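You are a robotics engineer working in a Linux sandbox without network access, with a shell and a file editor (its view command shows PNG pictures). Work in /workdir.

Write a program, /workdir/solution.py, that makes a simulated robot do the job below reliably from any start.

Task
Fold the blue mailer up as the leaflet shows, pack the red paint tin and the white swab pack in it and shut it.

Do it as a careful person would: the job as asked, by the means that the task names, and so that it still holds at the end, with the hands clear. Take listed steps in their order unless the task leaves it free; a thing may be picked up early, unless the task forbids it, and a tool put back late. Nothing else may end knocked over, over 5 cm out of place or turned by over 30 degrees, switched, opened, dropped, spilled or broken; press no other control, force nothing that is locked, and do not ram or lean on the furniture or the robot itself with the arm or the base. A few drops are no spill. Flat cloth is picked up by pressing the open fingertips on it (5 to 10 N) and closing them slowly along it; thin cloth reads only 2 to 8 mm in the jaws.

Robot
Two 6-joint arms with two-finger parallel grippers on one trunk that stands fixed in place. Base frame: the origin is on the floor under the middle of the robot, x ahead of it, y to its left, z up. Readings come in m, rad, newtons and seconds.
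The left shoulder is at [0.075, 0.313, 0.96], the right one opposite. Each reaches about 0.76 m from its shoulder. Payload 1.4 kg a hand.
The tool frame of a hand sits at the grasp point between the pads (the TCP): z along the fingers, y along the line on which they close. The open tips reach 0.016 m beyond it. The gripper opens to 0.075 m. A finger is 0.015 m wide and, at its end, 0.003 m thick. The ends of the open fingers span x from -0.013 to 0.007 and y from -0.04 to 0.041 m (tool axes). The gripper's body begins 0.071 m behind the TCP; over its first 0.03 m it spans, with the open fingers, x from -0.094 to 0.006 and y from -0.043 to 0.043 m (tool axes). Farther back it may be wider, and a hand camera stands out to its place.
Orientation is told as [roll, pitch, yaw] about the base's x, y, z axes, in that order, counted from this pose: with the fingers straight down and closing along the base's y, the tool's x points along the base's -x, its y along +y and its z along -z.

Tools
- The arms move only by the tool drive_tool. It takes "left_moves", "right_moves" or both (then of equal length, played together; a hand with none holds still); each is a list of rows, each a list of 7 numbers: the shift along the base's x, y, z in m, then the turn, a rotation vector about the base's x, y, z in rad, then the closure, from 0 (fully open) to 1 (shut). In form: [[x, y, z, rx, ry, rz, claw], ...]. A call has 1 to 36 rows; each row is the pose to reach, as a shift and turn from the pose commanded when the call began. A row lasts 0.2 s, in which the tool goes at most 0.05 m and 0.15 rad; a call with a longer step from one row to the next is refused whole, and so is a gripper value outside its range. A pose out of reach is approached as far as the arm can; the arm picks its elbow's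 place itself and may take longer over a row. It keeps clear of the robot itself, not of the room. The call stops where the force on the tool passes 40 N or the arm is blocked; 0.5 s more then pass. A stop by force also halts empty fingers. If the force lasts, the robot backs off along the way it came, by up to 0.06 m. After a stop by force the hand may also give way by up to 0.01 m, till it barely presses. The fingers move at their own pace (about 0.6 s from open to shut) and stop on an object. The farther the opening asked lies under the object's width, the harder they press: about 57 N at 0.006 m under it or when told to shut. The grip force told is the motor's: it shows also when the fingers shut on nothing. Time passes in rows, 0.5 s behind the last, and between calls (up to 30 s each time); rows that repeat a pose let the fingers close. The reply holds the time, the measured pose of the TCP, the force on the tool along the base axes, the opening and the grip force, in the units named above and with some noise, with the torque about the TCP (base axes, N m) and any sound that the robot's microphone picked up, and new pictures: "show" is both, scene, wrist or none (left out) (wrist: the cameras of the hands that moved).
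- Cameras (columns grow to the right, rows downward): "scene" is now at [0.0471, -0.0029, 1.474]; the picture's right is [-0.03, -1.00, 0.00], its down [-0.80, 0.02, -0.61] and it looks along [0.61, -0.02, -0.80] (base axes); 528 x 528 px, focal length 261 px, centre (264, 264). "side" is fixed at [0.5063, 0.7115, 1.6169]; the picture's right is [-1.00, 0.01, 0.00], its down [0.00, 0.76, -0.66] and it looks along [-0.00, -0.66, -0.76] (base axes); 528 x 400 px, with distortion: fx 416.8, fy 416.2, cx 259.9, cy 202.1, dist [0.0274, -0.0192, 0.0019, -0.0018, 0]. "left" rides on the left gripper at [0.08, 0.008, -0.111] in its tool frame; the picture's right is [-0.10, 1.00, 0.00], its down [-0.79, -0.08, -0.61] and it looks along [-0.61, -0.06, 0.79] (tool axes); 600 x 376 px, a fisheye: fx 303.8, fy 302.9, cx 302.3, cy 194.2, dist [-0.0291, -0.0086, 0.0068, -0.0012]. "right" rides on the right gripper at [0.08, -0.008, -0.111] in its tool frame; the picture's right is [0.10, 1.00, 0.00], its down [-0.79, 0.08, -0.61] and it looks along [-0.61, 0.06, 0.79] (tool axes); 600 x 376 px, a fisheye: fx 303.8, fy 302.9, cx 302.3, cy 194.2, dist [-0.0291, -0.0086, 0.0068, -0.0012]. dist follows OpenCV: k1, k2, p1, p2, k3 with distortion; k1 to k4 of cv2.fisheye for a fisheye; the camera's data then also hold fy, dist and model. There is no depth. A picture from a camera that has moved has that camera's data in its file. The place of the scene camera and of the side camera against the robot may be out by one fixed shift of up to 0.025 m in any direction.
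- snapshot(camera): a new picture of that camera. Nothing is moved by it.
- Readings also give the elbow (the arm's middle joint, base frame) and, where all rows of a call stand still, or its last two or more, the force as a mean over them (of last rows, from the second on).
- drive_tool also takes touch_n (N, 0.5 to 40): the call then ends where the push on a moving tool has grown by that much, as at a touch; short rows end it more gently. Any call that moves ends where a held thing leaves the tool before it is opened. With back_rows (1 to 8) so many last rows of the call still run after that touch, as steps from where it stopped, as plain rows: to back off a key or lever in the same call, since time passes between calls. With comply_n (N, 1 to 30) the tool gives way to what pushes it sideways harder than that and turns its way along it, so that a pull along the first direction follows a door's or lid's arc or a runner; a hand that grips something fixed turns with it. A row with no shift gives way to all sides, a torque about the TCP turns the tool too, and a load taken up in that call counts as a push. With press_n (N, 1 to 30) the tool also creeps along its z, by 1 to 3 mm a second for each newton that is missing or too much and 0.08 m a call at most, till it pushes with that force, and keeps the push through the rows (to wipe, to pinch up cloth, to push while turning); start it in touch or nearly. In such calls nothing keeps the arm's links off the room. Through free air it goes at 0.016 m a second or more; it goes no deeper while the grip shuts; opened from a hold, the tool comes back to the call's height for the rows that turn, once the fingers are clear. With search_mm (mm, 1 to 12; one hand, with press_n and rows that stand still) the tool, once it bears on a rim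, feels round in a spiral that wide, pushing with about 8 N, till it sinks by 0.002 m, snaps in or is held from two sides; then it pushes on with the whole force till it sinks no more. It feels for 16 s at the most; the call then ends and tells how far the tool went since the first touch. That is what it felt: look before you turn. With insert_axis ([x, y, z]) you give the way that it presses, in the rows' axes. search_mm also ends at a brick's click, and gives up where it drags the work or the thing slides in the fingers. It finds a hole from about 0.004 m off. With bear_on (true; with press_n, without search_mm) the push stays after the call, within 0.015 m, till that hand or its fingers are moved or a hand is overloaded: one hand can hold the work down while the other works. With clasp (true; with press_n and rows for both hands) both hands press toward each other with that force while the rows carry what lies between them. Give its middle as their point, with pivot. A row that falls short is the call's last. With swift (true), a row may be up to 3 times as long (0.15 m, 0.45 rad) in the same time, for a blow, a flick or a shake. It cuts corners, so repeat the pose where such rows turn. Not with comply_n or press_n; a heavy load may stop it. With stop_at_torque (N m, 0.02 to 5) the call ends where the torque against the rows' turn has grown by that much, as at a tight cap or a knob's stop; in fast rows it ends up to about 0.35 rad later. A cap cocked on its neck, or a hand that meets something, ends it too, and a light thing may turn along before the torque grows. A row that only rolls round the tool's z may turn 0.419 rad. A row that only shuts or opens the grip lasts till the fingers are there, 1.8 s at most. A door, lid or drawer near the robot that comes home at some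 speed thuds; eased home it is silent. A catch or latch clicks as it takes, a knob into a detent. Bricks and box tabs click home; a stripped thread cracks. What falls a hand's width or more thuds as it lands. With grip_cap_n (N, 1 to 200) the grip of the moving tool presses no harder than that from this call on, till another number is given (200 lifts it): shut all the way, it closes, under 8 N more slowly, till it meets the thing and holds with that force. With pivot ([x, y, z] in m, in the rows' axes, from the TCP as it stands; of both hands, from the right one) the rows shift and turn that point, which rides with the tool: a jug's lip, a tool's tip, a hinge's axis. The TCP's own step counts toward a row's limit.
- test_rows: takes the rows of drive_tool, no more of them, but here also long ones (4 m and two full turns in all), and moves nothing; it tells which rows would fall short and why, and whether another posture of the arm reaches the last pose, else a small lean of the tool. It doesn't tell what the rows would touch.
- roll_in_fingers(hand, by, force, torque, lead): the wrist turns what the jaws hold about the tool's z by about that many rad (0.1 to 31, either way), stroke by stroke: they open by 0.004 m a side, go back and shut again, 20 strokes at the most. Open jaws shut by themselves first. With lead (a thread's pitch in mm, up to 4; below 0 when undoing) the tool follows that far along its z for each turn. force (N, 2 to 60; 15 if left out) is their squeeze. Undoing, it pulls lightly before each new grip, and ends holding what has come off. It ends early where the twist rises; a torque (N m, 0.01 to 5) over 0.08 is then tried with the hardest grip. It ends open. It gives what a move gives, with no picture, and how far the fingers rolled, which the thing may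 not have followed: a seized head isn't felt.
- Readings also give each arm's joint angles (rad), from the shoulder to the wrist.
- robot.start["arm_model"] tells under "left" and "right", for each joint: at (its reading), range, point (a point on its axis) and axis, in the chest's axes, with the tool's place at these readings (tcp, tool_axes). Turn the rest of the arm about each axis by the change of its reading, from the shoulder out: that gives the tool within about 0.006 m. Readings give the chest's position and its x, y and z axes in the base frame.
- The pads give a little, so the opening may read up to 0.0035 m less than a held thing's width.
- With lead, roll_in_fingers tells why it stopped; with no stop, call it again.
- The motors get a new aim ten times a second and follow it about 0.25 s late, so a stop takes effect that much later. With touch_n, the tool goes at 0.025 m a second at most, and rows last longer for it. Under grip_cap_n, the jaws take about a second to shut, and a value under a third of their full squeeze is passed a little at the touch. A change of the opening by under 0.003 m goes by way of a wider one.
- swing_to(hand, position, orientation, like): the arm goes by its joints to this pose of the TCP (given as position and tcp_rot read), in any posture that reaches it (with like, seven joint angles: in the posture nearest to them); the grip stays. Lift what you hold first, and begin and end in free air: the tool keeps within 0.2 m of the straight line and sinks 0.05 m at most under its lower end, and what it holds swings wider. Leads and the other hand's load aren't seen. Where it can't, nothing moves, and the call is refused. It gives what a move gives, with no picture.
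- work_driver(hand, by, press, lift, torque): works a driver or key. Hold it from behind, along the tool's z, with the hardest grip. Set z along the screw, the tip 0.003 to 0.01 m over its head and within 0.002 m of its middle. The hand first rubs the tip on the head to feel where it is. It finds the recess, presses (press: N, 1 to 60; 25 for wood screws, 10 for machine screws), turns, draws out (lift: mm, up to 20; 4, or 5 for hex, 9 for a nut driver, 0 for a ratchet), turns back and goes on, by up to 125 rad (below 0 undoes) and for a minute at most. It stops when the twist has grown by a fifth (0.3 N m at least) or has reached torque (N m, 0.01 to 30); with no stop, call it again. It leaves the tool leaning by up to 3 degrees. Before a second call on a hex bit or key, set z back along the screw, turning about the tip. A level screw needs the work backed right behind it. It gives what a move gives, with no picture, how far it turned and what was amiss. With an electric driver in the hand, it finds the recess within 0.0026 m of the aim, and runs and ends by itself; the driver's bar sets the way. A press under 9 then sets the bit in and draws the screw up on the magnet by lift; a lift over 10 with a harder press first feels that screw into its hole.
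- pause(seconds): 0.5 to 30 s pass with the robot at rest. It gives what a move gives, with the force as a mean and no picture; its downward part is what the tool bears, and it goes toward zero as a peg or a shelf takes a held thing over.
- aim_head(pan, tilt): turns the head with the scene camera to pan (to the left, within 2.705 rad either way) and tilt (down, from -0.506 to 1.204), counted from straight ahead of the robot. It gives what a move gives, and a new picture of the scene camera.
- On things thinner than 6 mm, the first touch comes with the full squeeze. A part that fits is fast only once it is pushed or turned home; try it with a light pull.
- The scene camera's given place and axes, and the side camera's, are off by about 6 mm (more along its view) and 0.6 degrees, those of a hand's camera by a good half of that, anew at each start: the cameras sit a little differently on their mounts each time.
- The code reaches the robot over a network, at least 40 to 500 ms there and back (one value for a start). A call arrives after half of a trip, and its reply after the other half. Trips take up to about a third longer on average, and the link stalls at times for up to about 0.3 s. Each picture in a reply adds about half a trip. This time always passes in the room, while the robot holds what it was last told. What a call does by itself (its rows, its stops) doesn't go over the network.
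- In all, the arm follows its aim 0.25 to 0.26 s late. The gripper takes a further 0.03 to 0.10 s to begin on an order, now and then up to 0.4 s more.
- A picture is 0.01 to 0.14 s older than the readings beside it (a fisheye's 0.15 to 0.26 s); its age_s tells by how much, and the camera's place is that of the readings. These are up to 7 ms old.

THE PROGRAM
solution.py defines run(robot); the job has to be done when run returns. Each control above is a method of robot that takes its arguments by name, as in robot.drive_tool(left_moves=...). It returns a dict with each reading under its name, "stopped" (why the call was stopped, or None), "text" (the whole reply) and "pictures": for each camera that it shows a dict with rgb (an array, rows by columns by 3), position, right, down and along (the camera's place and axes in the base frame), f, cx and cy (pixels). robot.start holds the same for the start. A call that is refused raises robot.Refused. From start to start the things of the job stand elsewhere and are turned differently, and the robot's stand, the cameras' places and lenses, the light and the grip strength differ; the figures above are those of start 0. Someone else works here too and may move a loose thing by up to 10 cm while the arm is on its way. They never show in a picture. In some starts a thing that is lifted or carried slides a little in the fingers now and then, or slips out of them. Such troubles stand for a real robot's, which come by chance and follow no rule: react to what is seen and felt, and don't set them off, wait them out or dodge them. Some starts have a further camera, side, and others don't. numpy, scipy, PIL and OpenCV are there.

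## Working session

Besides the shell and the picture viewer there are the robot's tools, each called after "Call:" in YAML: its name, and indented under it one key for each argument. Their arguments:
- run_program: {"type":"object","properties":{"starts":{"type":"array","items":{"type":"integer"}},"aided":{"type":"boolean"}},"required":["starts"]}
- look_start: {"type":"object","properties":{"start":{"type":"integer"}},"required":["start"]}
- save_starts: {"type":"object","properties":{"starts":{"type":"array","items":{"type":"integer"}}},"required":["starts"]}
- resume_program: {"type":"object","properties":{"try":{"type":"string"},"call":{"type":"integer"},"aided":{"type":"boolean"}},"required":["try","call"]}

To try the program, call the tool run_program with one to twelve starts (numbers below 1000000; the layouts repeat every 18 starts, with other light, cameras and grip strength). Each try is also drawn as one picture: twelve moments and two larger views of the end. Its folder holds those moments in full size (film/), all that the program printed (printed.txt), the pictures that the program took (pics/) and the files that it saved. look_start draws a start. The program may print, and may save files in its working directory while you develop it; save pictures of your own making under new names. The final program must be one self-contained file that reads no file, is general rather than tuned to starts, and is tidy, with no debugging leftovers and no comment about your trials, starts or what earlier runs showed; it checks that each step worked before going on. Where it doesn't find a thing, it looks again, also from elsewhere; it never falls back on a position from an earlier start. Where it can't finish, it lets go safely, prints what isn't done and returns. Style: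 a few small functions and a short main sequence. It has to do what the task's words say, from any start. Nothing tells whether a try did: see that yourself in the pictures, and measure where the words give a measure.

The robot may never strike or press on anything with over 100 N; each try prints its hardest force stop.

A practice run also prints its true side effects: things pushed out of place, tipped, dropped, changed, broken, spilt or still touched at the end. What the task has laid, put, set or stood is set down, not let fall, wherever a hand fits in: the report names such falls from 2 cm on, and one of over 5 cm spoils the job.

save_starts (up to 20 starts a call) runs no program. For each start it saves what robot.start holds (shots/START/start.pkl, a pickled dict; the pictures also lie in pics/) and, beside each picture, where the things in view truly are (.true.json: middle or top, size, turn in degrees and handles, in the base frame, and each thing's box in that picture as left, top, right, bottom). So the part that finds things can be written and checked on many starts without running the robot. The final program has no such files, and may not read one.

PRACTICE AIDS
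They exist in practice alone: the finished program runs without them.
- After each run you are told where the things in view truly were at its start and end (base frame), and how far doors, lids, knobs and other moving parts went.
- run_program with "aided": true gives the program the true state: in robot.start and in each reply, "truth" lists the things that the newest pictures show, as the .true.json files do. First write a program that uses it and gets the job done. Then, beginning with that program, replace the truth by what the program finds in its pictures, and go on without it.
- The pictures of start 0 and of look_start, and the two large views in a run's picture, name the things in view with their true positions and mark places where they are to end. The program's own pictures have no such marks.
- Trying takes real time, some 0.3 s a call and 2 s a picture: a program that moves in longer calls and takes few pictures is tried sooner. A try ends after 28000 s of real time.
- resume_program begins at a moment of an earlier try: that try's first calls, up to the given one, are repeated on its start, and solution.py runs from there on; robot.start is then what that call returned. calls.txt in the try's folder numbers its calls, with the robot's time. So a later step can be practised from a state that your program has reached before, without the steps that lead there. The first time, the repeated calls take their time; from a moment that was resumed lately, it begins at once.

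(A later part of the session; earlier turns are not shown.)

```bash
cd /workdir; ls; ls dev runs; wc -l dev/*.py
```

```text
dev
pics
runs
shots
solution.py
start0
dev:
build.py
build0.py
cal.pkl
cal.py
cal2.py
cal3.py
cal4.py
cam.py
core.py
devx.py
dry.py
e1.py
e2.py
e3.py
e4.py
e5.py
e6.py
e7.py
fit0.py
fric.py
kin.py
lib0.py
mon.py
ov.py
steps.py
stiff.py
t1.py
t2.py
t3.py

runs:
002_start0
003_start0
004_start13
005_start13
006_start13
007_start13
008_start13
009_start13
010_start10
011_start10
012_start10
013_start10
014_start10
015_start10
016_start10
017_start10
018_start10
018_start12
018_start28
019_start10
020_start10
021_start10
022_start10
023_start10
024_start10
025_start10
026_start10
    9 dev/build.py
    7 dev/build0.py
   42 dev/cal.py
   41 dev/cal2.py
   22 dev/cal3.py
   22 dev/cal4.py
   24 dev/cam.py
  545 dev/core.py
   65 dev/devx.py
   75 dev/dry.py
   20 dev/e1.py
   12 dev/e2.py
   14 dev/e3.py
   17 dev/e4.py
   10 dev/e5.py
   11 dev/e6.py
    5 dev/e7.py
   49 dev/fit0.py
   17 dev/fric.py
   33 dev/kin.py
  146 dev/lib0.py
   23 dev/mon.py
   12 dev/ov.py
  173 dev/steps.py
   16 dev/stiff.py
   18 dev/t1.py
    8 dev/t2.py
    7 dev/t3.py
 1443 total
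```

```bash
cd /workdir; cat dev/core.py
```

```text
import cv2
import numpy as np
from scipy.ndimage import map_coordinates
from scipy.spatial.transform import Rotation

HANDS = ('left', 'right')
SIDE = {'left': -1, 'right': 1}
DOWN = np.diag([-1.0, 1.0, -1.0])
UP = np.array([0.0, 0.0, 1.0])
TIP = (0, 0, 16)
OPEN = 75.0
APEX_X, APEX_Y = 5.0, 2.0


class Trouble(Exception):
    """A step of the job could not be done."""


# ---------------------------------------------------------------- geometry

def cross(a, b):
    a, b = np.asarray(a, float), np.asarray(b, float)
    return a[..., [1, 2, 0]] * b[..., [2, 0, 1]] - a[..., [2, 0, 1]] * b[..., [1, 2, 0]]


def turn(degrees):
    """Rotation matrix of a rotation vector given in degrees."""
    return cv2.Rodrigues(np.radians(np.array(degrees, float)))[0]


def turn_of(matrix):
    return np.degrees(Rotation.from_matrix(matrix).as_rotvec())


def tool(yaw=0, pitch=0, tilt=0):
    """Hand orientation in the mailer's frame. At zero the fingers point down and close along u,
    with the camera in front. pitch swings the fingertips toward +v, tilt toward +u."""
    return turn([0, -tilt, 0]) @ turn([pitch, 0, 0]) @ turn([0, 0, 90 + yaw]) @ DOWN


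class Way:
    """A point of a path: the point `at` of the tool goes to `place` and presses there with `force`."""

    def __init__(self, place, hand, gap=0, force=(0, 0, 0), at=TIP):
        self.place, self.force, self.at = (np.array(vector, float) for vector in (place, force, at))
        self.hand, self.gap = hand, gap

    def but(self, **changes):
        return Way(**{**vars(self), **changes})

    def moved(self, *shift, **changes):
        return self.but(place=self.place + shift, **changes)


# ---------------------------------------------------------------- arms

class Arm:
    """Kinematics of one arm, with a model of its soft, sticky and slightly bent joints."""
    JOINTS = [0, 1, 3, 4, 5, 6]
    STIFFNESS = np.radians([65, 65, 65, 15, 10, 10])        # N m per degree
    FRICTION = np.array([0.22, 0.68, 0.5, 0.45, 0.5, 0.42])  # degrees of lag
    FLEX = np.array([0.08, 0.09, 0.04, 0.3, 0.2, 0.2])      # degrees per N m, not in the readings

    def __init__(self, name, start):
        model, chest = start['arm_model'][name], np.array(start['chest position']) * 1000
        self.name = name
        self.zero = np.degrees(model['at'])[self.JOINTS]
        self.range = np.degrees(model['range'])[self.JOINTS]
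        self.points = np.array(model['point'])[self.JOINTS] * 1000 + chest
        self.axes = np.array(model['axis'])[self.JOINTS]
        self.axes /= np.linalg.norm(self.axes, axis=1)[:, None]
        self.tcp = np.array(model['tcp']) * 1000 + chest
        self.frame = Rotation.from_matrix(np.array(model['tool_axes']).T).as_matrix()
        self.offset = np.zeros(6)
        self.gap = min(OPEN, start[name + '_width'] * 1000)
        self.read(start)
        self.relax()

    def read(self, reply):
        self.reading = np.degrees(reply[self.name + '_joint angles'])[self.JOINTS]
        self.read_pose = (np.array(reply[self.name + '_position']) * 1000,
                          Rotation.from_euler('xyz', reply[self.name + '_tcp_rot']).as_matrix() @ DOWN)
        self.width = reply[self.name + '_width'] * 1000

    def relax(self):
        """The robot has set its aim to where the hand stands."""
        self.aim, self.goal = self.read_pose, self.reading
        self.slack, self.force, self.at = np.zeros(6), np.zeros(3), np.array(TIP, float)

    def forward(self, q):
        rot, shift, points, axes = np.eye(3), np.zeros(3), [], []
        for axis, point, angle in zip(self.axes, self.points, q - self.zero):
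            points.append(rot @ point + shift)
            axes.append(rot @ axis)
            step = turn(axis * angle)
            shift, rot = shift + rot @ (point - step @ point), rot @ step
        return rot @ self.tcp + shift, rot @ self.frame, np.array(points), np.array(axes)

    def inverse(self, place, hand, q):
        """True joint angles for a pose of the TCP, and by how much it is missed.
        The elbow stays bent, because the stretched arm shakes."""
        low, high = (self.range + [3, -3]).T + self.offset
        low[2] = 45
        for _ in range(40):
            p, rot, points, axes = self.forward(q)
            miss = np.r_[place - p, 200 * np.radians(turn_of(hand @ rot.T))]
            if np.linalg.norm(miss) < 0.02:
                break
            jac = np.vstack([cross(axes, p - points).T, 200 * axes.T])
            step = np.degrees(np.linalg.solve(jac.T @ jac + 10 * np.eye(6), jac.T @ miss))
            q = np.clip(q + step * min(1, 20 / np.abs(step).max()), low, high)
        return q, np.linalg.norm(miss)

    def torques(self, q, force, at):
        """Joint torques that the arm's weight brings and that a force at the tool needs."""
        p, rot, points, axes = self.forward(q)
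        weight = np.zeros(6)
        for mass, centre, n in ((1.0, points[1:3].mean(0), 2), (1.0, points[2:4].mean(0), 3), (0.35, points[3], 3),
                                (0.35, points[4:].mean(0), 4), (0.8, p + rot @ [-30, 0, -90], 6)):
            weight[:n] -= 9.81 * mass * cross(axes[:n], centre - points[:n])[:, 2]
        return weight / 1000, cross(axes, p + rot @ at - points) @ force / 1000

    def bent(self, q):
        """True joint angles, but for the fixed offsets."""
        weight, push = self.torques(q, self.force, self.at)
        return q + self.FLEX * (weight - push)

    def pose(self, q=None):
        """True pose of the TCP."""
        return self.forward(self.bent(self.reading if q is None else q) + self.offset)[:2]

    def step(self, place, hand, force, at):
        """Next aim that brings the tool's point `at` truly to `place`, pressing with `force`."""
        q, miss = self.inverse(place - hand @ at, hand, self.bent(self.goal) + self.offset)
        weight, push = self.torques(q, force, at)
        goal = q - self.offset - self.FLEX * (weight - push)
        self.slack = np.clip(self.slack + (goal - self.goal) / 0.15, -1, 1)
        self.goal, self.force, self.at = goal, force, at
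        aim = goal + push / self.STIFFNESS + self.FRICTION * self.slack
        return self.forward(np.clip(aim, self.range[:, 0] + 0.5, self.range[:, 1] - 0.5))[:2], miss


# ---------------------------------------------------------------- the mailer

def panels():
    """name: (parent, outward direction, distance of the crease, outline), as the blank lies flat."""
    def both(half):
        return half + [(-u, v) for u, v in half[::-1]]

    table = {
        'base': (None, None, 0, both([(98, -59), (98, 59)])),
        'front': ('base', (0, -1), 59, both([(95, -59), (95, -123), (10.5, -123), (7.5, -115.5), (0.1, -112.5)])),
        'back': ('base', (0, 1), 59, both([(95, 59), (95, 124)])),
        'lid': ('back', (0, 1), 124, both([(87, 124), (87, 239)])),
        'tuck': ('lid', (0, 1), 239, both([(82, 239), (82, 280), (77, 291), (66, 296)]))}
    ear = [(95, 62.5), (145, 62.5), (148, 65.5), (148, 108), (124, 119.5), (95, 120.5)]
    wing = [(87, 125), (105, 131.5), (118, 143), (130, 158), (142, 177), (142, 215), (87, 231)]
    for hand, s in SIDE.items():
        for name, parent, crease, outline in (
                ('front ear', 'front', 95, [(u, -v) for u, v in ear]),
                ('back ear', 'back', 95, ear),
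                ('wing', 'lid', 87, wing),
                ('outer', 'base', 98, [(98, -60), (163.3, -60), (163.3, 60), (98, 60)]),
                ('top', hand + ' outer', 163.3, [(163.3, -56.5), (170, -56.5), (170, 56.5), (163.3, 56.5)]),
                ('inner', hand + ' top', 170, [(170, -56.5), (233, -53.5), (233, 53.5), (170, 56.5)])):
            table[f'{hand} {name}'] = (parent, (s, 0), crease, [(s * u, v) for u, v in outline])
    return table


def outline_points(outline, spacing=5):
    """Points along an outline, the outward normal at each, and which of them are corners."""
    corners = np.array(outline, float)
    sense = np.sign(cv2.contourArea(corners.astype(np.float32), True))
    points, normals, is_corner = [], [], []
    for a, b in zip(corners, np.roll(corners, -1, 0)):
        length = np.linalg.norm(b - a)
        count = max(1, round(length / spacing))
        for k in range(count):
            points.append([*(a + (b - a) * k / count), 0])
            normals.append([sense * (b - a)[1] / length, -sense * (b - a)[0] / length, 0])
            is_corner.append(k == 0)
    return np.array(points), np.array(normals), np.array(is_corner)


PANELS = panels()
CREASES = [name for name in PANELS if name != 'base']
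OUTLINES = [outline_points(panel[3]) for panel in PANELS.values()]
CORNER = np.concatenate([outline[2] for outline in OUTLINES])
CUTS = np.cumsum([len(outline[0]) for outline in OUTLINES])[:-1]


def panel_frames(angles):
    """For each panel, the rotation and shift from the flat blank to the folded mailer."""
    frames = {'base': (np.eye(3), 1.5 * UP)}
    for name in CREASES:
        parent, (du, dv), crease, _ = PANELS[name]
        angle = angles.get(name, 0)
        rot, shift = frames[parent]
        fold, pivot = turn([dv * angle, -du * angle, 0]), crease * np.array([du, dv, 0])
        frames[name] = rot @ fold, shift + rot @ (pivot - fold @ pivot)
    return frames


# ---------------------------------------------------------------- pictures

class Picture:
    """A camera picture, sorted into the mailer's blue, bright background and the rest."""

    def __init__(self, name, data, arm=None):
        self.name, self.data, self.arm = name, data, arm
        self.place = np.array(data['position']) * 1000
        self.axes = np.array([data['right'], data['down'], data['along']], float)
        rgb = data['rgb'].astype(np.float32)
        self.chroma = np.maximum(rgb[..., 2] - rgb[..., 0], -30)
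        tint, light = (rgb[..., 2] - rgb[..., 0]) / (rgb.sum(2) + 30), rgb.sum(2)
        self.clear = np.ones(light.shape, np.uint8)
        self.dark = (tint < 0.06) & (light < 0.55 * np.percentile(light, 85))
        if arm:
            self.joints, self.width = arm.bent(arm.reading), arm.width
            self.read_pose, self.model_pose = arm.read_pose, arm.forward(arm.reading)[:2]
            self.hide_fingers()
        self.blue = ((tint > 0.09) * self.clear).astype(np.float32)
        self.ground = ((tint < 0.01) * (light > 0.4 * np.percentile(light, 80)) * self.clear).astype(np.float32)
        self.vote = (self.blue - self.ground)[::2, ::2]

    def hide_fingers(self):
        place, hand = self.read_pose
        sections = ((16, -9, 3), (-12, -30, 9), (-37, -55, 20), (-55, -94, 28), (-80, -94, 28))
        parts = [[(x, s * (self.width / 2 + y), z) for z, back, thick in sections for x in (6, back)
                  for y in (0, thick)] for s in (-1, 1)]
        parts.append([(x, y, z) for x in (10, -94) for y in np.linspace(-58, 58, 7) for z in (-66, -105)])
        for part in parts:
            pixels = self.project(np.array(part) @ hand.T + place, self.place, self.axes)
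            cv2.fillConvexPoly(self.clear, cv2.convexHull(pixels.astype(np.int32)), 0)
        self.clear = cv2.erode(self.clear, np.ones((21, 21), np.uint8))

    def fingertips(self, errors):
        """Pixels of the two fingertips, given the errors of the camera's mount."""
        place, hand = self.read_pose
        tips = np.array([(APEX_X, s * (self.width / 2 + APEX_Y), 16) for s in (-1, 1)]) @ hand.T + place
        return self.project(tips, self.place + hand @ errors[3:6], self.axes @ turn(hand @ errors[:3]).T)

    def find_fingertips(self):
        """Pixels at which the two dark fingers end."""
        solid = cv2.morphologyEx(self.dark.astype(np.uint8), cv2.MORPH_OPEN, np.ones((3, 3), np.uint8))
        found = []
        for column, row in self.fingertips(np.zeros(6)).astype(int):
            labels = cv2.connectedComponents(solid[row - 35:row + 45, column - 40:column + 40])[1]
            rows, columns = np.nonzero(labels == np.bincount(labels[-1], minlength=2)[1:].argmax() + 1)
            top = rows <= rows.min() + 2 if len(rows) else []
            found.append((columns[top].mean() + column - 40, rows.min() + row - 35) if len(rows) else (np.nan,) * 2)
        return np.array(found)

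    def camera(self, errors):
        """True place and axes of the camera, given the errors of its mount and of its arm's joints."""
        if not self.arm:
            return self.place + errors[3:6], self.axes @ turn(errors[:3]).T
        (p0, r0), (p1, r1) = self.model_pose, self.arm.forward(self.joints + errors[6:12])[:2]
        place, hand = self.read_pose
        swing = r1 @ r0.T
        return (place + p1 - p0 + swing @ (self.place - place + hand @ errors[3:6]),
                self.axes @ (swing @ turn(hand @ errors[:3])).T)

    def project(self, points, place, axes):
        data = self.data
        x, y, z = np.moveaxis((points - place) @ axes.T, -1, 0)
        if data.get('model') == 'fisheye':
            radius = np.hypot(x, y) + 1e-9
            angle = np.arctan2(radius, z)
            scale = angle * np.polyval([*data['dist'][::-1], 1], np.minimum(angle, 1.3) ** 2) / radius
        else:
            scale = 1 / np.maximum(z, 1)
        return np.stack([data['cx'] + data['f'] * x * scale, data['cy'] + data.get('fy', data['f']) * y * scale], -1)

    def cover(self, pixels, scale=1.0):
        """Mask of the mailer's panels, whose outline points lie at these pixels."""
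        mask = np.zeros(np.ceil(np.array(self.blue.shape) * scale).astype(int), np.uint8)
        for outline in np.split(np.clip(pixels * scale * 8, -3e4, 3e4).astype(np.int32), CUTS):
            cv2.fillPoly(mask, [outline], 1, shift=3)
        return mask

    def find_edges(self, pixels, normals, reach):
        """Along each normal, the distance to where blue gives way to background, and whether it does."""
        span = np.arange(-reach.max() - 4, reach.max() + 4, 0.5)
        where = pixels[:, None] + span[:, None] * normals[:, None]
        chroma, blue, ground = (map_coordinates(layer, [where[..., 1], where[..., 0]], order=1)
                                for layer in (self.chroma, self.blue, self.ground))
        fall = (chroma[:, 6:-10] - chroma[:, 10:-6]) * (blue[:, 3:-13] > 0.5)
        fall *= (np.maximum(ground[:, 13:-3], ground[:, 16:]) > 0.5) * (np.abs(span[8:-8]) <= reach[:, None])
        best = (fall / (1 + (span[8:-8] / reach[:, None]) ** 2)).argmax(1)
        return span[8:-8][best], fall.max(1) > 5


class Belief:
    """Kalman estimate of the arms' and cameras' errors, the mailer's pose and its crease angles."""
    CAMERA = {'left': np.arange(12), 'right': np.arange(12, 24), 'scene': np.arange(24, 30)}
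    SHAKE, TRUNK, POSE = np.arange(30, 36), np.arange(36, 42), np.arange(42, 46)
    BLEED = {'left': 46, 'right': 47, 'scene': 48}
    ANGLES = np.arange(49, 49 + len(CREASES))

    def __init__(self):
        hand = [0.3] * 3 + [3, 3, 5] + [2, 1, 1, 3, 2, 2.5]
        scene, trunk = [0.7] * 3 + [14] * 3, [0.5, 0.7, 3, 4, 4, 4]
        spread = hand * 2 + scene + [0] * 6 + trunk + [0, 0, 20, 0] + [0.15, 0.15, 0.3] + [0.05] * len(CREASES)
        self.mean, self.cov = np.zeros(len(spread)), np.diag(np.square(spread))
        self.mean[self.POSE] = 400, 0, 740, -90
        self.mean[list(self.BLEED.values())] = 0.1, 0.1, 1.2
        self.mean[self.TRUNK[1]] = 0.7
        self.random = np.random.default_rng(0)

    def angles(self, x=None):
        return dict(zip(CREASES, (self.mean if x is None else x)[self.ANGLES]))

    def from_room(self, place, axes, x):
        """A pose in the room, in the frame that the arms stand in."""
        swing, chest = turn(x[self.TRUNK[:3]]), 960 * UP
        return swing @ (place - chest) + chest + x[self.TRUNK[3:]], swing @ axes

    def frame(self, x=None):
        """Origin and axes of the mailer: u to its right, v toward its lid, w up."""
        x = self.mean if x is None else x
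        return self.from_room(x[self.POSE[:3]], turn(x[self.POSE[3]] * UP), x)

    def reset(self, index, value, spread):
        self.cov[index, :] = self.cov[:, index] = 0
        self.mean[index], self.cov[index, index] = value, np.square(spread)

    def expect(self, crease, angle, spread):
        self.reset(self.ANGLES[CREASES.index(crease)], angle, spread)

    def loosen(self, shift, yaw):
        index = self.POSE[[0, 1, 3]]
        self.cov[index, index] += np.square([shift, shift, yaw])

    def camera(self, picture, x=None):
        x = self.mean if x is None else x
        errors = x[self.CAMERA[picture.name]]
        if picture.arm:
            return picture.camera(errors + np.r_[np.zeros(6), x[self.SHAKE]])
        place, axes = picture.camera(errors)
        place, axes = self.from_room(place, axes.T, x)
        return place, axes.T

    def pixels(self, picture, x, outward=0):
        """Where the outlines of the panels' visible faces lie in a picture."""
        place, axes = self.camera(picture, x)
        origin, frame = self.frame(x)
        eye, points = (place - origin) @ frame, []
        for (rot, shift), (flat, normals, _) in zip(panel_frames(self.angles(x)).values(), OUTLINES):
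            face = 1.5 * np.clip((eye - shift) @ rot[:, 2] / 1.5, -1, 1)
            points.append((flat + outward * normals + face * UP) @ rot.T + shift)
        return picture.project(np.concatenate(points) @ frame.T + origin, place, axes)

    def overlap(self, picture, x):
        return float(picture.vote[picture.cover(self.pixels(picture, x), 0.5) > 0].sum())

    def search(self, pictures, root, rounds=7, count=70):
        """Rough fit: the state, in units of its spread, at which the panels best cover the blue."""
        centre, width, best = np.zeros(len(root)), 1.0, (-np.inf, None)
        for _ in range(rounds):
            tries = centre + width * self.random.standard_normal((count, len(root)))
            tries[0] = centre
            scores = np.array([sum(self.overlap(p, self.mean + root @ z) for p in pictures) for z in tries])
            order = np.argsort(-scores)
            best = max(best, (scores[order[0]], tries[order[0]]), key=lambda pair: pair[0])
            centre, width = (tries[order[:5]].mean(0) + best[1]) / 2, width * 0.65
        return best[1]

    def edge_terms(self, picture, x, root, reach):
        """Misfit of the mailer's outline in a picture (pixels) and its derivative by the state."""
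        pixels = self.pixels(picture, x)
        along = np.concatenate([np.roll(p, -1, 0) - p for p in np.split(pixels, CUTS)])
        normals = along[:, ::-1] * [1, -1] / (np.linalg.norm(along, axis=1)[:, None] + 1e-9)
        normals *= np.where(((self.pixels(picture, x, 1) - pixels) * normals).sum(1) < 0, -1, 1)[:, None]
        free = 1 - picture.cover(pixels).astype(np.float32)
        use = ~CORNER & (np.linalg.norm(along, axis=1) > 0.5)
        for distance in (2.5, 5):
            use &= map_coordinates(free, (pixels + distance * normals).T[::-1], order=0) > 0
        jac = np.zeros((use.sum(), len(x)))
        if not use.any():
            return np.zeros(0), jac
        for i in np.r_[self.CAMERA[picture.name], self.SHAKE, self.TRUNK, self.POSE, self.ANGLES]:
            moved = self.pixels(picture, x + 0.01 * np.eye(len(x))[i])
            jac[:, i] = ((moved - pixels) * normals)[use].sum(1) / 0.01
        jac[:, self.BLEED[picture.name]] = -1
        jac, pixels = jac @ root, pixels - x[self.BLEED[picture.name]] * normals
        reach = np.minimum(reach, 3 + 3 * np.linalg.norm(jac, axis=1))
        misfit, found = picture.find_edges(pixels[use], normals[use], reach)
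        return misfit[found], jac[found]

    def fit_mount(self, pictures):
        """Place a hand's camera by where it sees that hand's own open fingertips."""
        picture, index = pictures[0], self.CAMERA[pictures[0].name][:6]
        seen = np.nanmedian([p.find_fingertips() for p in pictures], axis=0)
        expected, jac = picture.fingertips(self.mean[index]), np.zeros((4, len(self.mean)))
        for i, change in zip(index, np.eye(6)):
            jac[:, i] = (picture.fingertips(self.mean[index] + 0.1 * change) - expected).ravel() / 0.1
        misfit, spread = (seen - expected).ravel(), jac @ self.cov @ jac.T + 2 * np.eye(4)
        if misfit @ np.linalg.solve(spread, misfit) < 30:
            gain = self.cov @ jac.T @ np.linalg.inv(spread)
            self.mean, self.cov = self.mean + gain @ misfit, self.cov - gain @ jac @ self.cov

    def update(self, pictures, rough=False):
        """Fit the state to pictures. Returns how many outline points of each agree with it."""
        self.reset(self.SHAKE, 0, 0.15)
        values, vectors = np.linalg.eigh(self.cov)
        root = vectors * np.sqrt(np.maximum(values, 0))
        z = self.search(pictures, root) if rough else np.zeros(len(root))
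        for reach in (18, 12, 8, 5, 3, 3):
            terms = [self.edge_terms(picture, self.mean + root @ z, root, reach) for picture in pictures]
            misfit, jac = (np.concatenate(part) for part in zip(*terms))
            step = np.zeros(len(z))
            for _ in range(5):
                weight = 0.3 / (1 + ((misfit - jac @ step) / max(0.8, reach / 5)) ** 2) / max(1, reach / 5) ** 2
                normal = jac.T @ (jac * weight[:, None]) + np.eye(len(z))
                step = np.linalg.solve(normal, jac.T @ (weight * misfit) - z)
            z = z + step
        self.mean, self.cov = self.mean + root @ z, root @ np.linalg.solve(normal, root.T)
        return [int((np.abs(misfit) < 1.5).sum()) for misfit, _ in terms]


# ---------------------------------------------------------------- the robot

class Worker:
    """Moves both hands in the mailer's frame and keeps the belief up to date."""

    def __init__(self, robot):
        self.robot = robot
        self.arms = {name: Arm(name, robot.start) for name in HANDS}
        self.belief = Belief()

    def tip(self, name, at=TIP):
        """Where a point of a hand truly is, in the mailer's frame."""
        (place, hand), (origin, frame) = self.arms[name].pose(), self.belief.frame()
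        return (place + hand @ at - origin) @ frame

    def here(self, name, at=None):
        """The last path point of a hand."""
        arm, (origin, frame) = self.arms[name], self.belief.frame()
        place, hand = arm.pose(arm.goal)
        at = arm.at if at is None else np.array(at, float)
        return Way((place + hand @ at - origin) @ frame, frame.T @ hand, arm.gap, arm.force @ frame, at)

    def leg(self, ends, speed):
        """Aims, row by row, for the hands to go straight to these path points together."""
        origin, frame = self.belief.frame()
        starts = {name: self.here(name, end.at) for name, end in ends.items()}
        swings = {name: turn_of(end.hand @ starts[name].hand.T) for name, end in ends.items()}
        count = int(np.ceil(max(max(np.linalg.norm(end.place - starts[name].place) / speed,
                                    np.linalg.norm(swings[name]) / min(6.5, speed * 0.6),
                                    np.linalg.norm(end.force - starts[name].force) / 4, 0.1)
                                for name, end in ends.items())))
        rows = []
        for share in np.arange(1, count + 1) / count:
            row = {}
            for name, end in ends.items():
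                arm, start = self.arms[name], starts[name]
                place = start.place + share * (end.place - start.place)
                force = start.force + share * (end.force - start.force)
                aim, miss = arm.step(origin + frame @ place, frame @ turn(share * swings[name]) @ start.hand,
                                     frame @ force, start.at)
                self.note_miss(name, miss)
                arm.gap = start.gap + share * (end.gap - start.gap)
                row[name] = (*aim, arm.gap)
            rows.append(row)
        return rows

    def note_miss(self, name, miss):
        pass

    def move(self, speed=30, hold=0, **paths):
        """Drive the hands along paths, point by point together; speed is in mm a row."""
        options = {key: paths.pop(key) for key in list(paths) if key not in HANDS}
        rows = []
        for i in range(max(map(len, paths.values()))):
            rows += self.leg({name: path[i] for name, path in paths.items() if i < len(path)},
                             speed[min(i, len(speed) - 1)] if np.ndim(speed) else speed)
        last, fine = {name: (*self.arms[name].aim, self.arms[name].gap) for name in paths}, []
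        for row in rows + [{}] * hold:
            row = {**last, **row}
            swings = {name: turn_of(row[name][1] @ last[name][1].T) for name in row}
            count = int(1 + max(max(np.linalg.norm(row[name][0] - last[name][0]) / 48,
                                    np.linalg.norm(swings[name]) / 8.4) for name in row))
            for share in np.arange(1, count + 1) / count:
                fine.append({name: (last[name][0] + share * (row[name][0] - last[name][0]),
                                    turn(share * swings[name]) @ last[name][1], row[name][2]) for name in row})
            last = row
        return all(self.send(fine[i:i + 36], options) for i in range(0, len(fine), 36))

    def send(self, rows, options):
        moves = {}
        for name in rows[0]:
            place, hand = self.arms[name].aim
            moves[name + '_moves'] = [[*map(float, (row[name][0] - place) / 1000),
                                       *map(float, np.radians(turn_of(row[name][1] @ hand.T))),
                                       float(np.clip(1 - row[name][2] / OPEN, 0, 1))] for row in rows]
            self.arms[name].aim = rows[-1][name][:2]
        reply = self.reply = self.robot.drive_tool(**moves, **options)
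        short = bool(reply['stopped']) or 'out of reach' in reply['text']
        for arm in self.arms.values():
            arm.read(reply)
            if short:
                arm.relax()
        return not short

    def settle(self):
        """With both hands in free air, take out what is left between the aims and the hands."""
        for arm in self.arms.values():
            (p0, r0), (p1, r1) = arm.forward(arm.goal)[:2], arm.forward(arm.reading)[:2]
            if np.linalg.norm(p1 - p0) > 3.5:
                arm.aim, arm.goal = (arm.aim[0] + p1 - p0, r1 @ r0.T @ arm.aim[1]), arm.reading

    def picture(self, name):
        return Picture(name, self.robot.snapshot(camera=name)['pictures'][name], self.arms.get(name))

    def look(self, *cameras, rough=False):
        """Fit the belief to new pictures; returns how many outline points agree in each."""
        self.pictures = [self.picture(name) for name in cameras]
        support = [self.belief.update([picture], rough)[0] for picture in self.pictures]
        self.recalibrate()
        return support

    def recalibrate(self):
        for name, arm in self.arms.items():
            arm.offset = self.belief.mean[Belief.CAMERA[name][6:]]


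def find_blank(worker):
    """First guess at the flat blank's pose from the scene camera, then a fit to its outline."""
    belief, picture = worker.belief, worker.picture('scene')
    count, labels, stats, _ = cv2.connectedComponentsWithStats(picture.blue.astype(np.uint8))
    if count < 2:
        return False
    rows, columns = np.nonzero(labels == 1 + stats[1:, cv2.CC_STAT_AREA].argmax())
    data = picture.data
    rays = np.c_[(columns - data['cx']) / data['f'], (rows - data['cy']) / data['f'], np.ones(len(rows))] @ picture.axes
    depths = (belief.mean[belief.POSE[2]] - picture.place[2]) / np.minimum(rays[:, 2], -0.1)
    middle = np.average(picture.place + depths[:, None] * rays, axis=0, weights=depths ** 3)
    guesses = []
    for yaw in range(-180, 180, 6):
        x = belief.mean.copy()
        x[belief.POSE[[0, 1, 3]]] = *(middle - turn(yaw * UP) @ [0, 55, 0])[:2], yaw
        guesses.append((belief.overlap(picture, x), *x[belief.POSE[[0, 1, 3]]]))
    belief.reset(belief.POSE[[0, 1, 3]], max(guesses)[1:], [30, 30, 6])
    return belief.update([picture], rough=True)[0] > 120
```

```bash
cd /workdir; cat dev/steps.py dev/devx.py dev/build.py dev/e7.py
```

```text
# ---------------------------------------------------------------- the job

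def mirrored(way):
    """A right-hand path point for the left hand."""
    flip, swap = np.diag([-1.0, 1, 1]), np.diag([1.0, -1, 1])
    return Way(flip @ way.place, flip @ way.hand @ swap, way.gap, flip @ way.force, swap @ way.at)


def sided(name, path):
    return path if name == 'right' else [mirrored(way) for way in path]


def both(path):
    return {name: sided(name, path) for name in HANDS}


def outer_tip(gap):
    """Inner front corner of the right hand's right fingertip."""
    return 5, -gap / 2, 16


def calibrate(worker):
    """Look at the flat blank with both hand cameras from several postures."""
    views = {name: [] for name in HANDS}
    for i, (place, hand) in enumerate((((130, 60, 150), tool(40, 20, -10)), ((120, 40, 90), tool(70, 0, -45)),
                                       ((150, 130, 70), tool(30, 45, 0)), ((130, 90, 70), tool(0, 15, 0)))):
        worker.move(**both([Way(place, hand, OPEN)]), hold=1)
        worker.look(*HANDS, rough=i < 2)
        for picture in worker.pictures:
            views[picture.name].append(picture)
    for pictures in views.values():
        worker.belief.fit_mount(pictures)
    worker.recalibrate()


def arc(crease, radius, angle):
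    """Point at this distance from an upward-folding crease at u = crease, and the way out along the panel."""
    out = np.array([np.cos(np.radians(angle)), 0, np.sin(np.radians(angle))])
    return np.array([crease, 0, 1.5]) + radius * out, out


def sweep(crease, length, v, first, last, hand, depth=12, push=3):
    """Path on which closed fingertips, set under a raised flap, carry it round its crease."""
    path, flush = [], 100 - np.degrees(np.arcsin(-hand[0, 2]))
    for angle in np.linspace(first, last, 2 + int(abs(last - first) / 10)):
        edge, out = arc(crease, length, angle)
        inward = np.array([-out[2], 0, out[0]])
        along = arc(0, 0, max(angle, flush))[1]
        path.append(Way(edge - 1.5 * inward - depth * along + [0, v, 0], hand, 0, push * inward, (5, 3, 16)))
    return path


def on(panel, u, v, angles):
    """Where a point on the outer face of the blank lies with the creases at these angles, and the way inward."""
    rot, shift = panel_frames(angles)[panel]
    return rot @ [u, v, -1.5] + shift, rot[:, 2]


def sprung(peak):
    """Angle to which a crease springs back."""
    return 0.585 * (peak - 10)


def rest_height(hand, gap=0):
    """Height of the middle of the fingertips when their lowest corner is at zero."""
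    return -min(hand[2] @ [x, y * (gap / 2 + 3), 0] for x in (-9, 6) for y in (-1, 1))


def corner(hand, way, gap=0):
    """The corner of the fingertips that reaches farthest this way."""
    return max(((x, y * (gap / 2 + 3), 16) for x in (-9, 6) for y in (-1, 1)), key=lambda point: hand @ point @ way)


def clamp(worker, u, v, hands, force):
    """Set the shut fingertips on the table beside two opposite edges and clamp the blank between them."""
    land, press = {}, {}
    for name, s in SIDE.items():
        hand = hands[name]
        at = corner(hand, (-0.2 * s, 0, -1))
        land[name] = [Way((s * (u + 10), v, w), hand, 0, (0, 0, f), at) for w, f in ((30, 0), (4, 0), (-2, 0), (0, -4))]
        press[name] = [Way((s * (u + 3), v, 0), hand, 0, (-s * force, 0, -4), at)]
    worker.move(speed=(30, 15, 4), **land)
    worker.move(speed=3, hold=1, **press)
    span = worker.tip('right', press['right'][0].at)[0] - worker.tip('left', press['left'][0].at)[0]
    worker.p('SPAN', span - 2 * u)
    return {name: path[0] for name, path in press.items()} if span > 2 * u - 4 else None


def let_go(worker, out=20, up=110):
    paths = {}
    for name, s in SIDE.items():
        way = worker.here(name)
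        way = way.but(place=worker.tip(name, way.at), force=np.zeros(3))
        paths[name] = [way.but(place=way.place + [s * out, 0, w]) for w in (5, up)]
    worker.move(speed=(10, 30), **paths)


def slide(worker, goal):
    """Take the flat blank by its back ears and slide it to (x, y), square to the robot."""
    belief, index = worker.belief, Belief.POSE[[0, 1, 3]]
    for _ in range(4):
        *now, yaw = belief.mean[index]
        back, swing = turn(-yaw * UP), turn((-90 - yaw) * UP)
        shift = back @ [*np.subtract(goal, now), 0]
        if np.linalg.norm(shift) < 15 and abs(yaw + 90) < 4:
            return
        hands = {}
        for name, s in SIDE.items():
            reach = np.linalg.norm((back.T @ [s * 150, 88, 0])[:2] + now - worker.arms[name].points[0, :2])
            hands[name] = tool(30 * s, np.clip((reach - 420) / 3.8, 5, 48), -15 * s)
        held = clamp(worker, 148, 86, hands, 9)
        if held:
            paths = {name: [] for name in HANDS}
            for share in np.linspace(0, 1, 6):
                part = turn(share * (-90 - yaw) * UP)
                for name, way in held.items():
                    paths[name].append(way.but(place=part @ way.place + share * shift, hand=part @ way.hand,
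                                                    force=part @ (way.force * [0.75, 1, 0.25])))
            worker.move(speed=10, hold=1, **paths)
            worker.snap('left', 'right')
            belief.mean[index] = *goal, -90
        let_go(worker)
        belief.loosen(8 + 0.1 * np.linalg.norm(shift), 3 + 0.1 * abs(yaw + 90))
        worker.look(*HANDS, 'scene', rough=True)
    raise Trouble('the mailer does not slide into place')


def squeeze_wings(worker, last=55):
    held = clamp(worker, 142, 192, {name: tool(0, 33, -12 * s) for name, s in SIDE.items()}, 11)
    worker.snap('left', 'right')
    path = []
    for angle in np.arange(0, last + 1, 5):
        edge, out = arc(87, 55, angle)
        inward = np.array([-out[2], 0, out[0]])
        path.append(hint(held['right'].but(place=edge + [3, 192, -1.5], force=-(9 - angle / 15) * out + min(2, angle / 4) * inward), left_wing=angle, right_wing=angle))
    worker.move(speed=5, **both(path))
    worker.snap('left', 'right')
    let_go(worker, 35, 50)
    for name in HANDS:
        worker.belief.expect(name + ' wing', sprung(last), 12)


def lid_path(angles):
    path = []
    for angle in angles:
        place, inward = on('lid', np.interp(angle, (10, 40, 100, 140), (115, 100, 100, 50)), np.interp(angle, (10, 60, 100, 140), (195, 175, 175, 140)), {'back': angle})
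        hand = tool(0, np.interp(angle, (0, 100, 140), (25, 25, 15)), np.interp(angle, (0, 30, 100, 140), (-50, -70, -70, -50)))
        path.append(hint(Way(place - 5 * inward, hand, 0, 1.0 * inward), back=angle))
    return path


def raise_back(worker):
    hold = tool(-70, 15, 15)
    wing = worker.belief.angles()['right wing']
    edge = arc(87, 55, wing)[0]
    first = tool(0, 25, -50)
    worker.move(speed=(30, 10),
                left=[Way((-20, -20, 40), hold, 0), Way((-20, -20, 3), hold, 0), Way((-20, -20, 5), hold, 0, (0, 0, -10))],
                right=[Way((edge[0] + 20, 195, 40), first, 0), Way((edge[0] + 8, 195, 8), first, 0), Way((edge[0] - 12, 195, 8), first, 0)])
    worker.snap('left', 'right')
    path = lid_path(range(10, 101, 10))
    for part in (path[:3], path[3:7], path[7:]):
        worker.move(speed=12, right=part); worker.snap('left', 'right')
    worker.move(speed=15, right=[way.but(force=(0, 0, 0)) for way in lid_path(range(90, 30, -10))]); worker.snap('left', 'right')
    worker.belief.expect('back', sprung(100), 10)
    hold = tool(-10, 0, 45)
    worker.move(speed=(15, 30, 10), left=[worker.here('left').but(place=(-30, -20, 30), force=(0, 0, 0)), Way((-180, 10, 30), hold, 0), Way((-180, 10, 6), hold, 0), Way((-180, 10, 6), hold, 0, (0, 0, -10))])
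    path = lid_path(range(50, 151, 10))
    for part in (path[:7], path[7:9], path[9:]):
        worker.move(speed=12, right=part); worker.snap('left', 'right', 'scene')
    worker.move(speed=15, right=[way.but(force=(0, 0, 0)) for way in lid_path(range(140, 60, -10))]); worker.snap('left', 'right', 'scene')


# ---------------------------------------------------------------- dev hooks
import pickle
np.set_printoptions(precision=1, suppress=True, linewidth=200)
_Worker = Worker
class Worker(_Worker):
    def __init__(s, robot):
        s.out = open('out.txt', 'w'); s.states = {}; s.pics = []; s.t = robot.start['time']; s.dry = 'DRY' in globals(); s.tr = {}; s.misses = {}
        if 'STATE' in globals():
            s.robot = robot; d = pickle.loads(STATE); s.arms = {}; s.belief = Belief(); s.belief.mean, s.belief.cov = d['B']
            for h in HANDS: s.arms[h] = Arm.__new__(Arm); s.arms[h].__dict__.update(d[h])
            s.__dict__.update(d.get('extra', {}))
        else: _Worker.__init__(s, robot)
        s.truth(robot.start)
    def p(s, *a): print(*a, file=s.out, flush=True)
    def truth(s, r):
        t = r.get('truth') or []
        s.seen = {x['name']: x for x in (t['things'] if isinstance(t, dict) else t)}; s.tr.update(s.seen)
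    def save(s):
        if s.dry: return
        ex = {k: v for k, v in s.__dict__.items() if k in ('memo',)}
        s.states[round(s.t, 1)] = pickle.dumps(dict(B=(s.belief.mean, s.belief.cov), extra=ex, **{h: s.arms[h].__dict__ for h in HANDS}))
        pickle.dump(s.states, open('states.pkl', 'wb'))
    def note_miss(s, name, miss):
        if miss > 1: s.misses[name] = max(s.misses.get(name, 0), miss)
    def send(s, rows, options):
        ok = _Worker.send(s, rows, options); r = s.reply; s.t = r['time']; fr = s.belief.frame()[1]
        for h in rows[0]:
            w = s.here(h); a = s.arms[h]
            s.p(f"t={s.t:.1f}", h[0], 'at', s.tip(h, w.at), 'err', s.tip(h, w.at) - w.place, 'F', -np.array(r[h + '_contact_force']) @ fr, 'w%.1f' % a.width, 'MISS %.0f' % s.misses.pop(h) if h in s.misses else '')
        extra = [l[:230] for l in r['text'].split('\n') if l and not l.startswith(('left_', 'right_', 'time', 'chest', 'head', 'stops so far', 'left joints', 'right joints', 'stopped in'))]
        if extra or r['stopped']: s.p('   >>', (r['stopped'] or '')[:200], extra)
        s.save(); return ok
    def picture(s, name):
        r = s.robot.snapshot(camera=name); s.truth(r); s.last_pic = p = Picture(name, r['pictures'][name], s.arms.get(name))
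        s.pics.append(p); s.allseen.update(s.seen); return p
    allseen = {}
    def angles_true(s):
        d = {n[12:].replace(' wall', '').replace(' lid wing', ' wing').replace(' flap', ''): t['now'] for n, t in s.allseen.items() if 'now' in t}
        return d
    def look(s, *cams, **kw):
        if s.dry: s.pictures = []; return [200] * len(cams)
        s.allseen = {}; s.pics = []; before = (s.belief.mean.copy(), s.belief.cov.copy())
        sup = _Worker.look(s, *cams, **kw); m = s.allseen.get('blue mailer', {}); T = s.angles_true(); A = s.belief.angles()
        s.p('LOOK', cams, sup, s.belief.mean[Belief.POSE], 'true', m.get('centre'), m.get('yaw'), ' '.join(f"{''.join(x[0] for x in k.split()) if ' ' in k else k}={A[k]:.0f}/{T.get(k, '?')}" for k in CREASES if abs(A[k]) > 2 or abs(T.get(k, 0)) > 2))
        s.n = getattr(s, 'n', 0) + 1
        pickle.dump(dict(before=before, after=s.belief.mean, T=T, m=m, kw=kw, pics=[(p.name, p.data, dict(p.arm.__dict__) if p.arm else None) for p in s.pics]), open(f'look{s.t:06.1f}_{s.n}.pkl', 'wb'))
        s.save(); return sup
    def snap(s, *cams):
        if s.dry: return
        s.allseen = {}
        for c in cams: s.truth(s.robot.snapshot(camera=c)); s.allseen.update(s.seen)
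        m = s.allseen.get('blue mailer', {})
        s.p('SNAP', m.get('centre'), m.get('yaw'), m.get('tilt', ''), {k: v for k, v in s.angles_true().items() if abs(v) > 1})
_find_blank = find_blank
def find_blank(w):
    if w.dry:
        m = w.tr['blue mailer']; w.belief.mean[Belief.POSE] = m['centre'][0] * 1000, m['centre'][1] * 1000, 740, m['yaw']; return True
    ok = _find_blank(w); m = w.tr.get('blue mailer', {}); w.p('FIND', ok, w.belief.mean[Belief.POSE], m.get('centre'), m.get('yaw')); return ok

if 'DRY' in globals(): Belief.fit_mount = lambda *a: None
HINT = {}
def hint(way, **angles):
    HINT[tuple(np.round(np.abs(way.place), 3))] = {k.replace('_', ' '): v for k, v in angles.items()}; return way
# python3 dev/build.py EXP [RUN TIME]  -> solution.py = core + devx + steps + EXP
import sys,pickle,glob,os
rd=lambda n: open(f'/workdir/dev/{n}.py').read()
src=rd('core')+rd('devx')
if len(sys.argv)>2:
    d=sorted(glob.glob(f'/workdir/runs/{sys.argv[2]}*'))[0]; st=pickle.load(open(d+'/states.pkl','rb')); t=float(sys.argv[3]); k=min(st,key=lambda x:abs(x-t))
    src+=f'\nSTATE={st[k]!r}\n'
    print(os.path.basename(d),k,[l.strip() for l in open(d+'/calls.txt') if abs(float(l.split()[1])-k)<0.11])
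open('/workdir/solution.py','w').write(src+(rd('steps') if os.path.exists('/workdir/dev/steps.py') else '')+'\n'+rd(sys.argv[1]))
def run(robot):
    w=Worker(robot); B=w.belief
    slide(w,(float(globals().get('X',330)),0))
    squeeze_wings(w); B.loosen(5,1); w.look('left','right',rough=True)
    raise_back(w)
```

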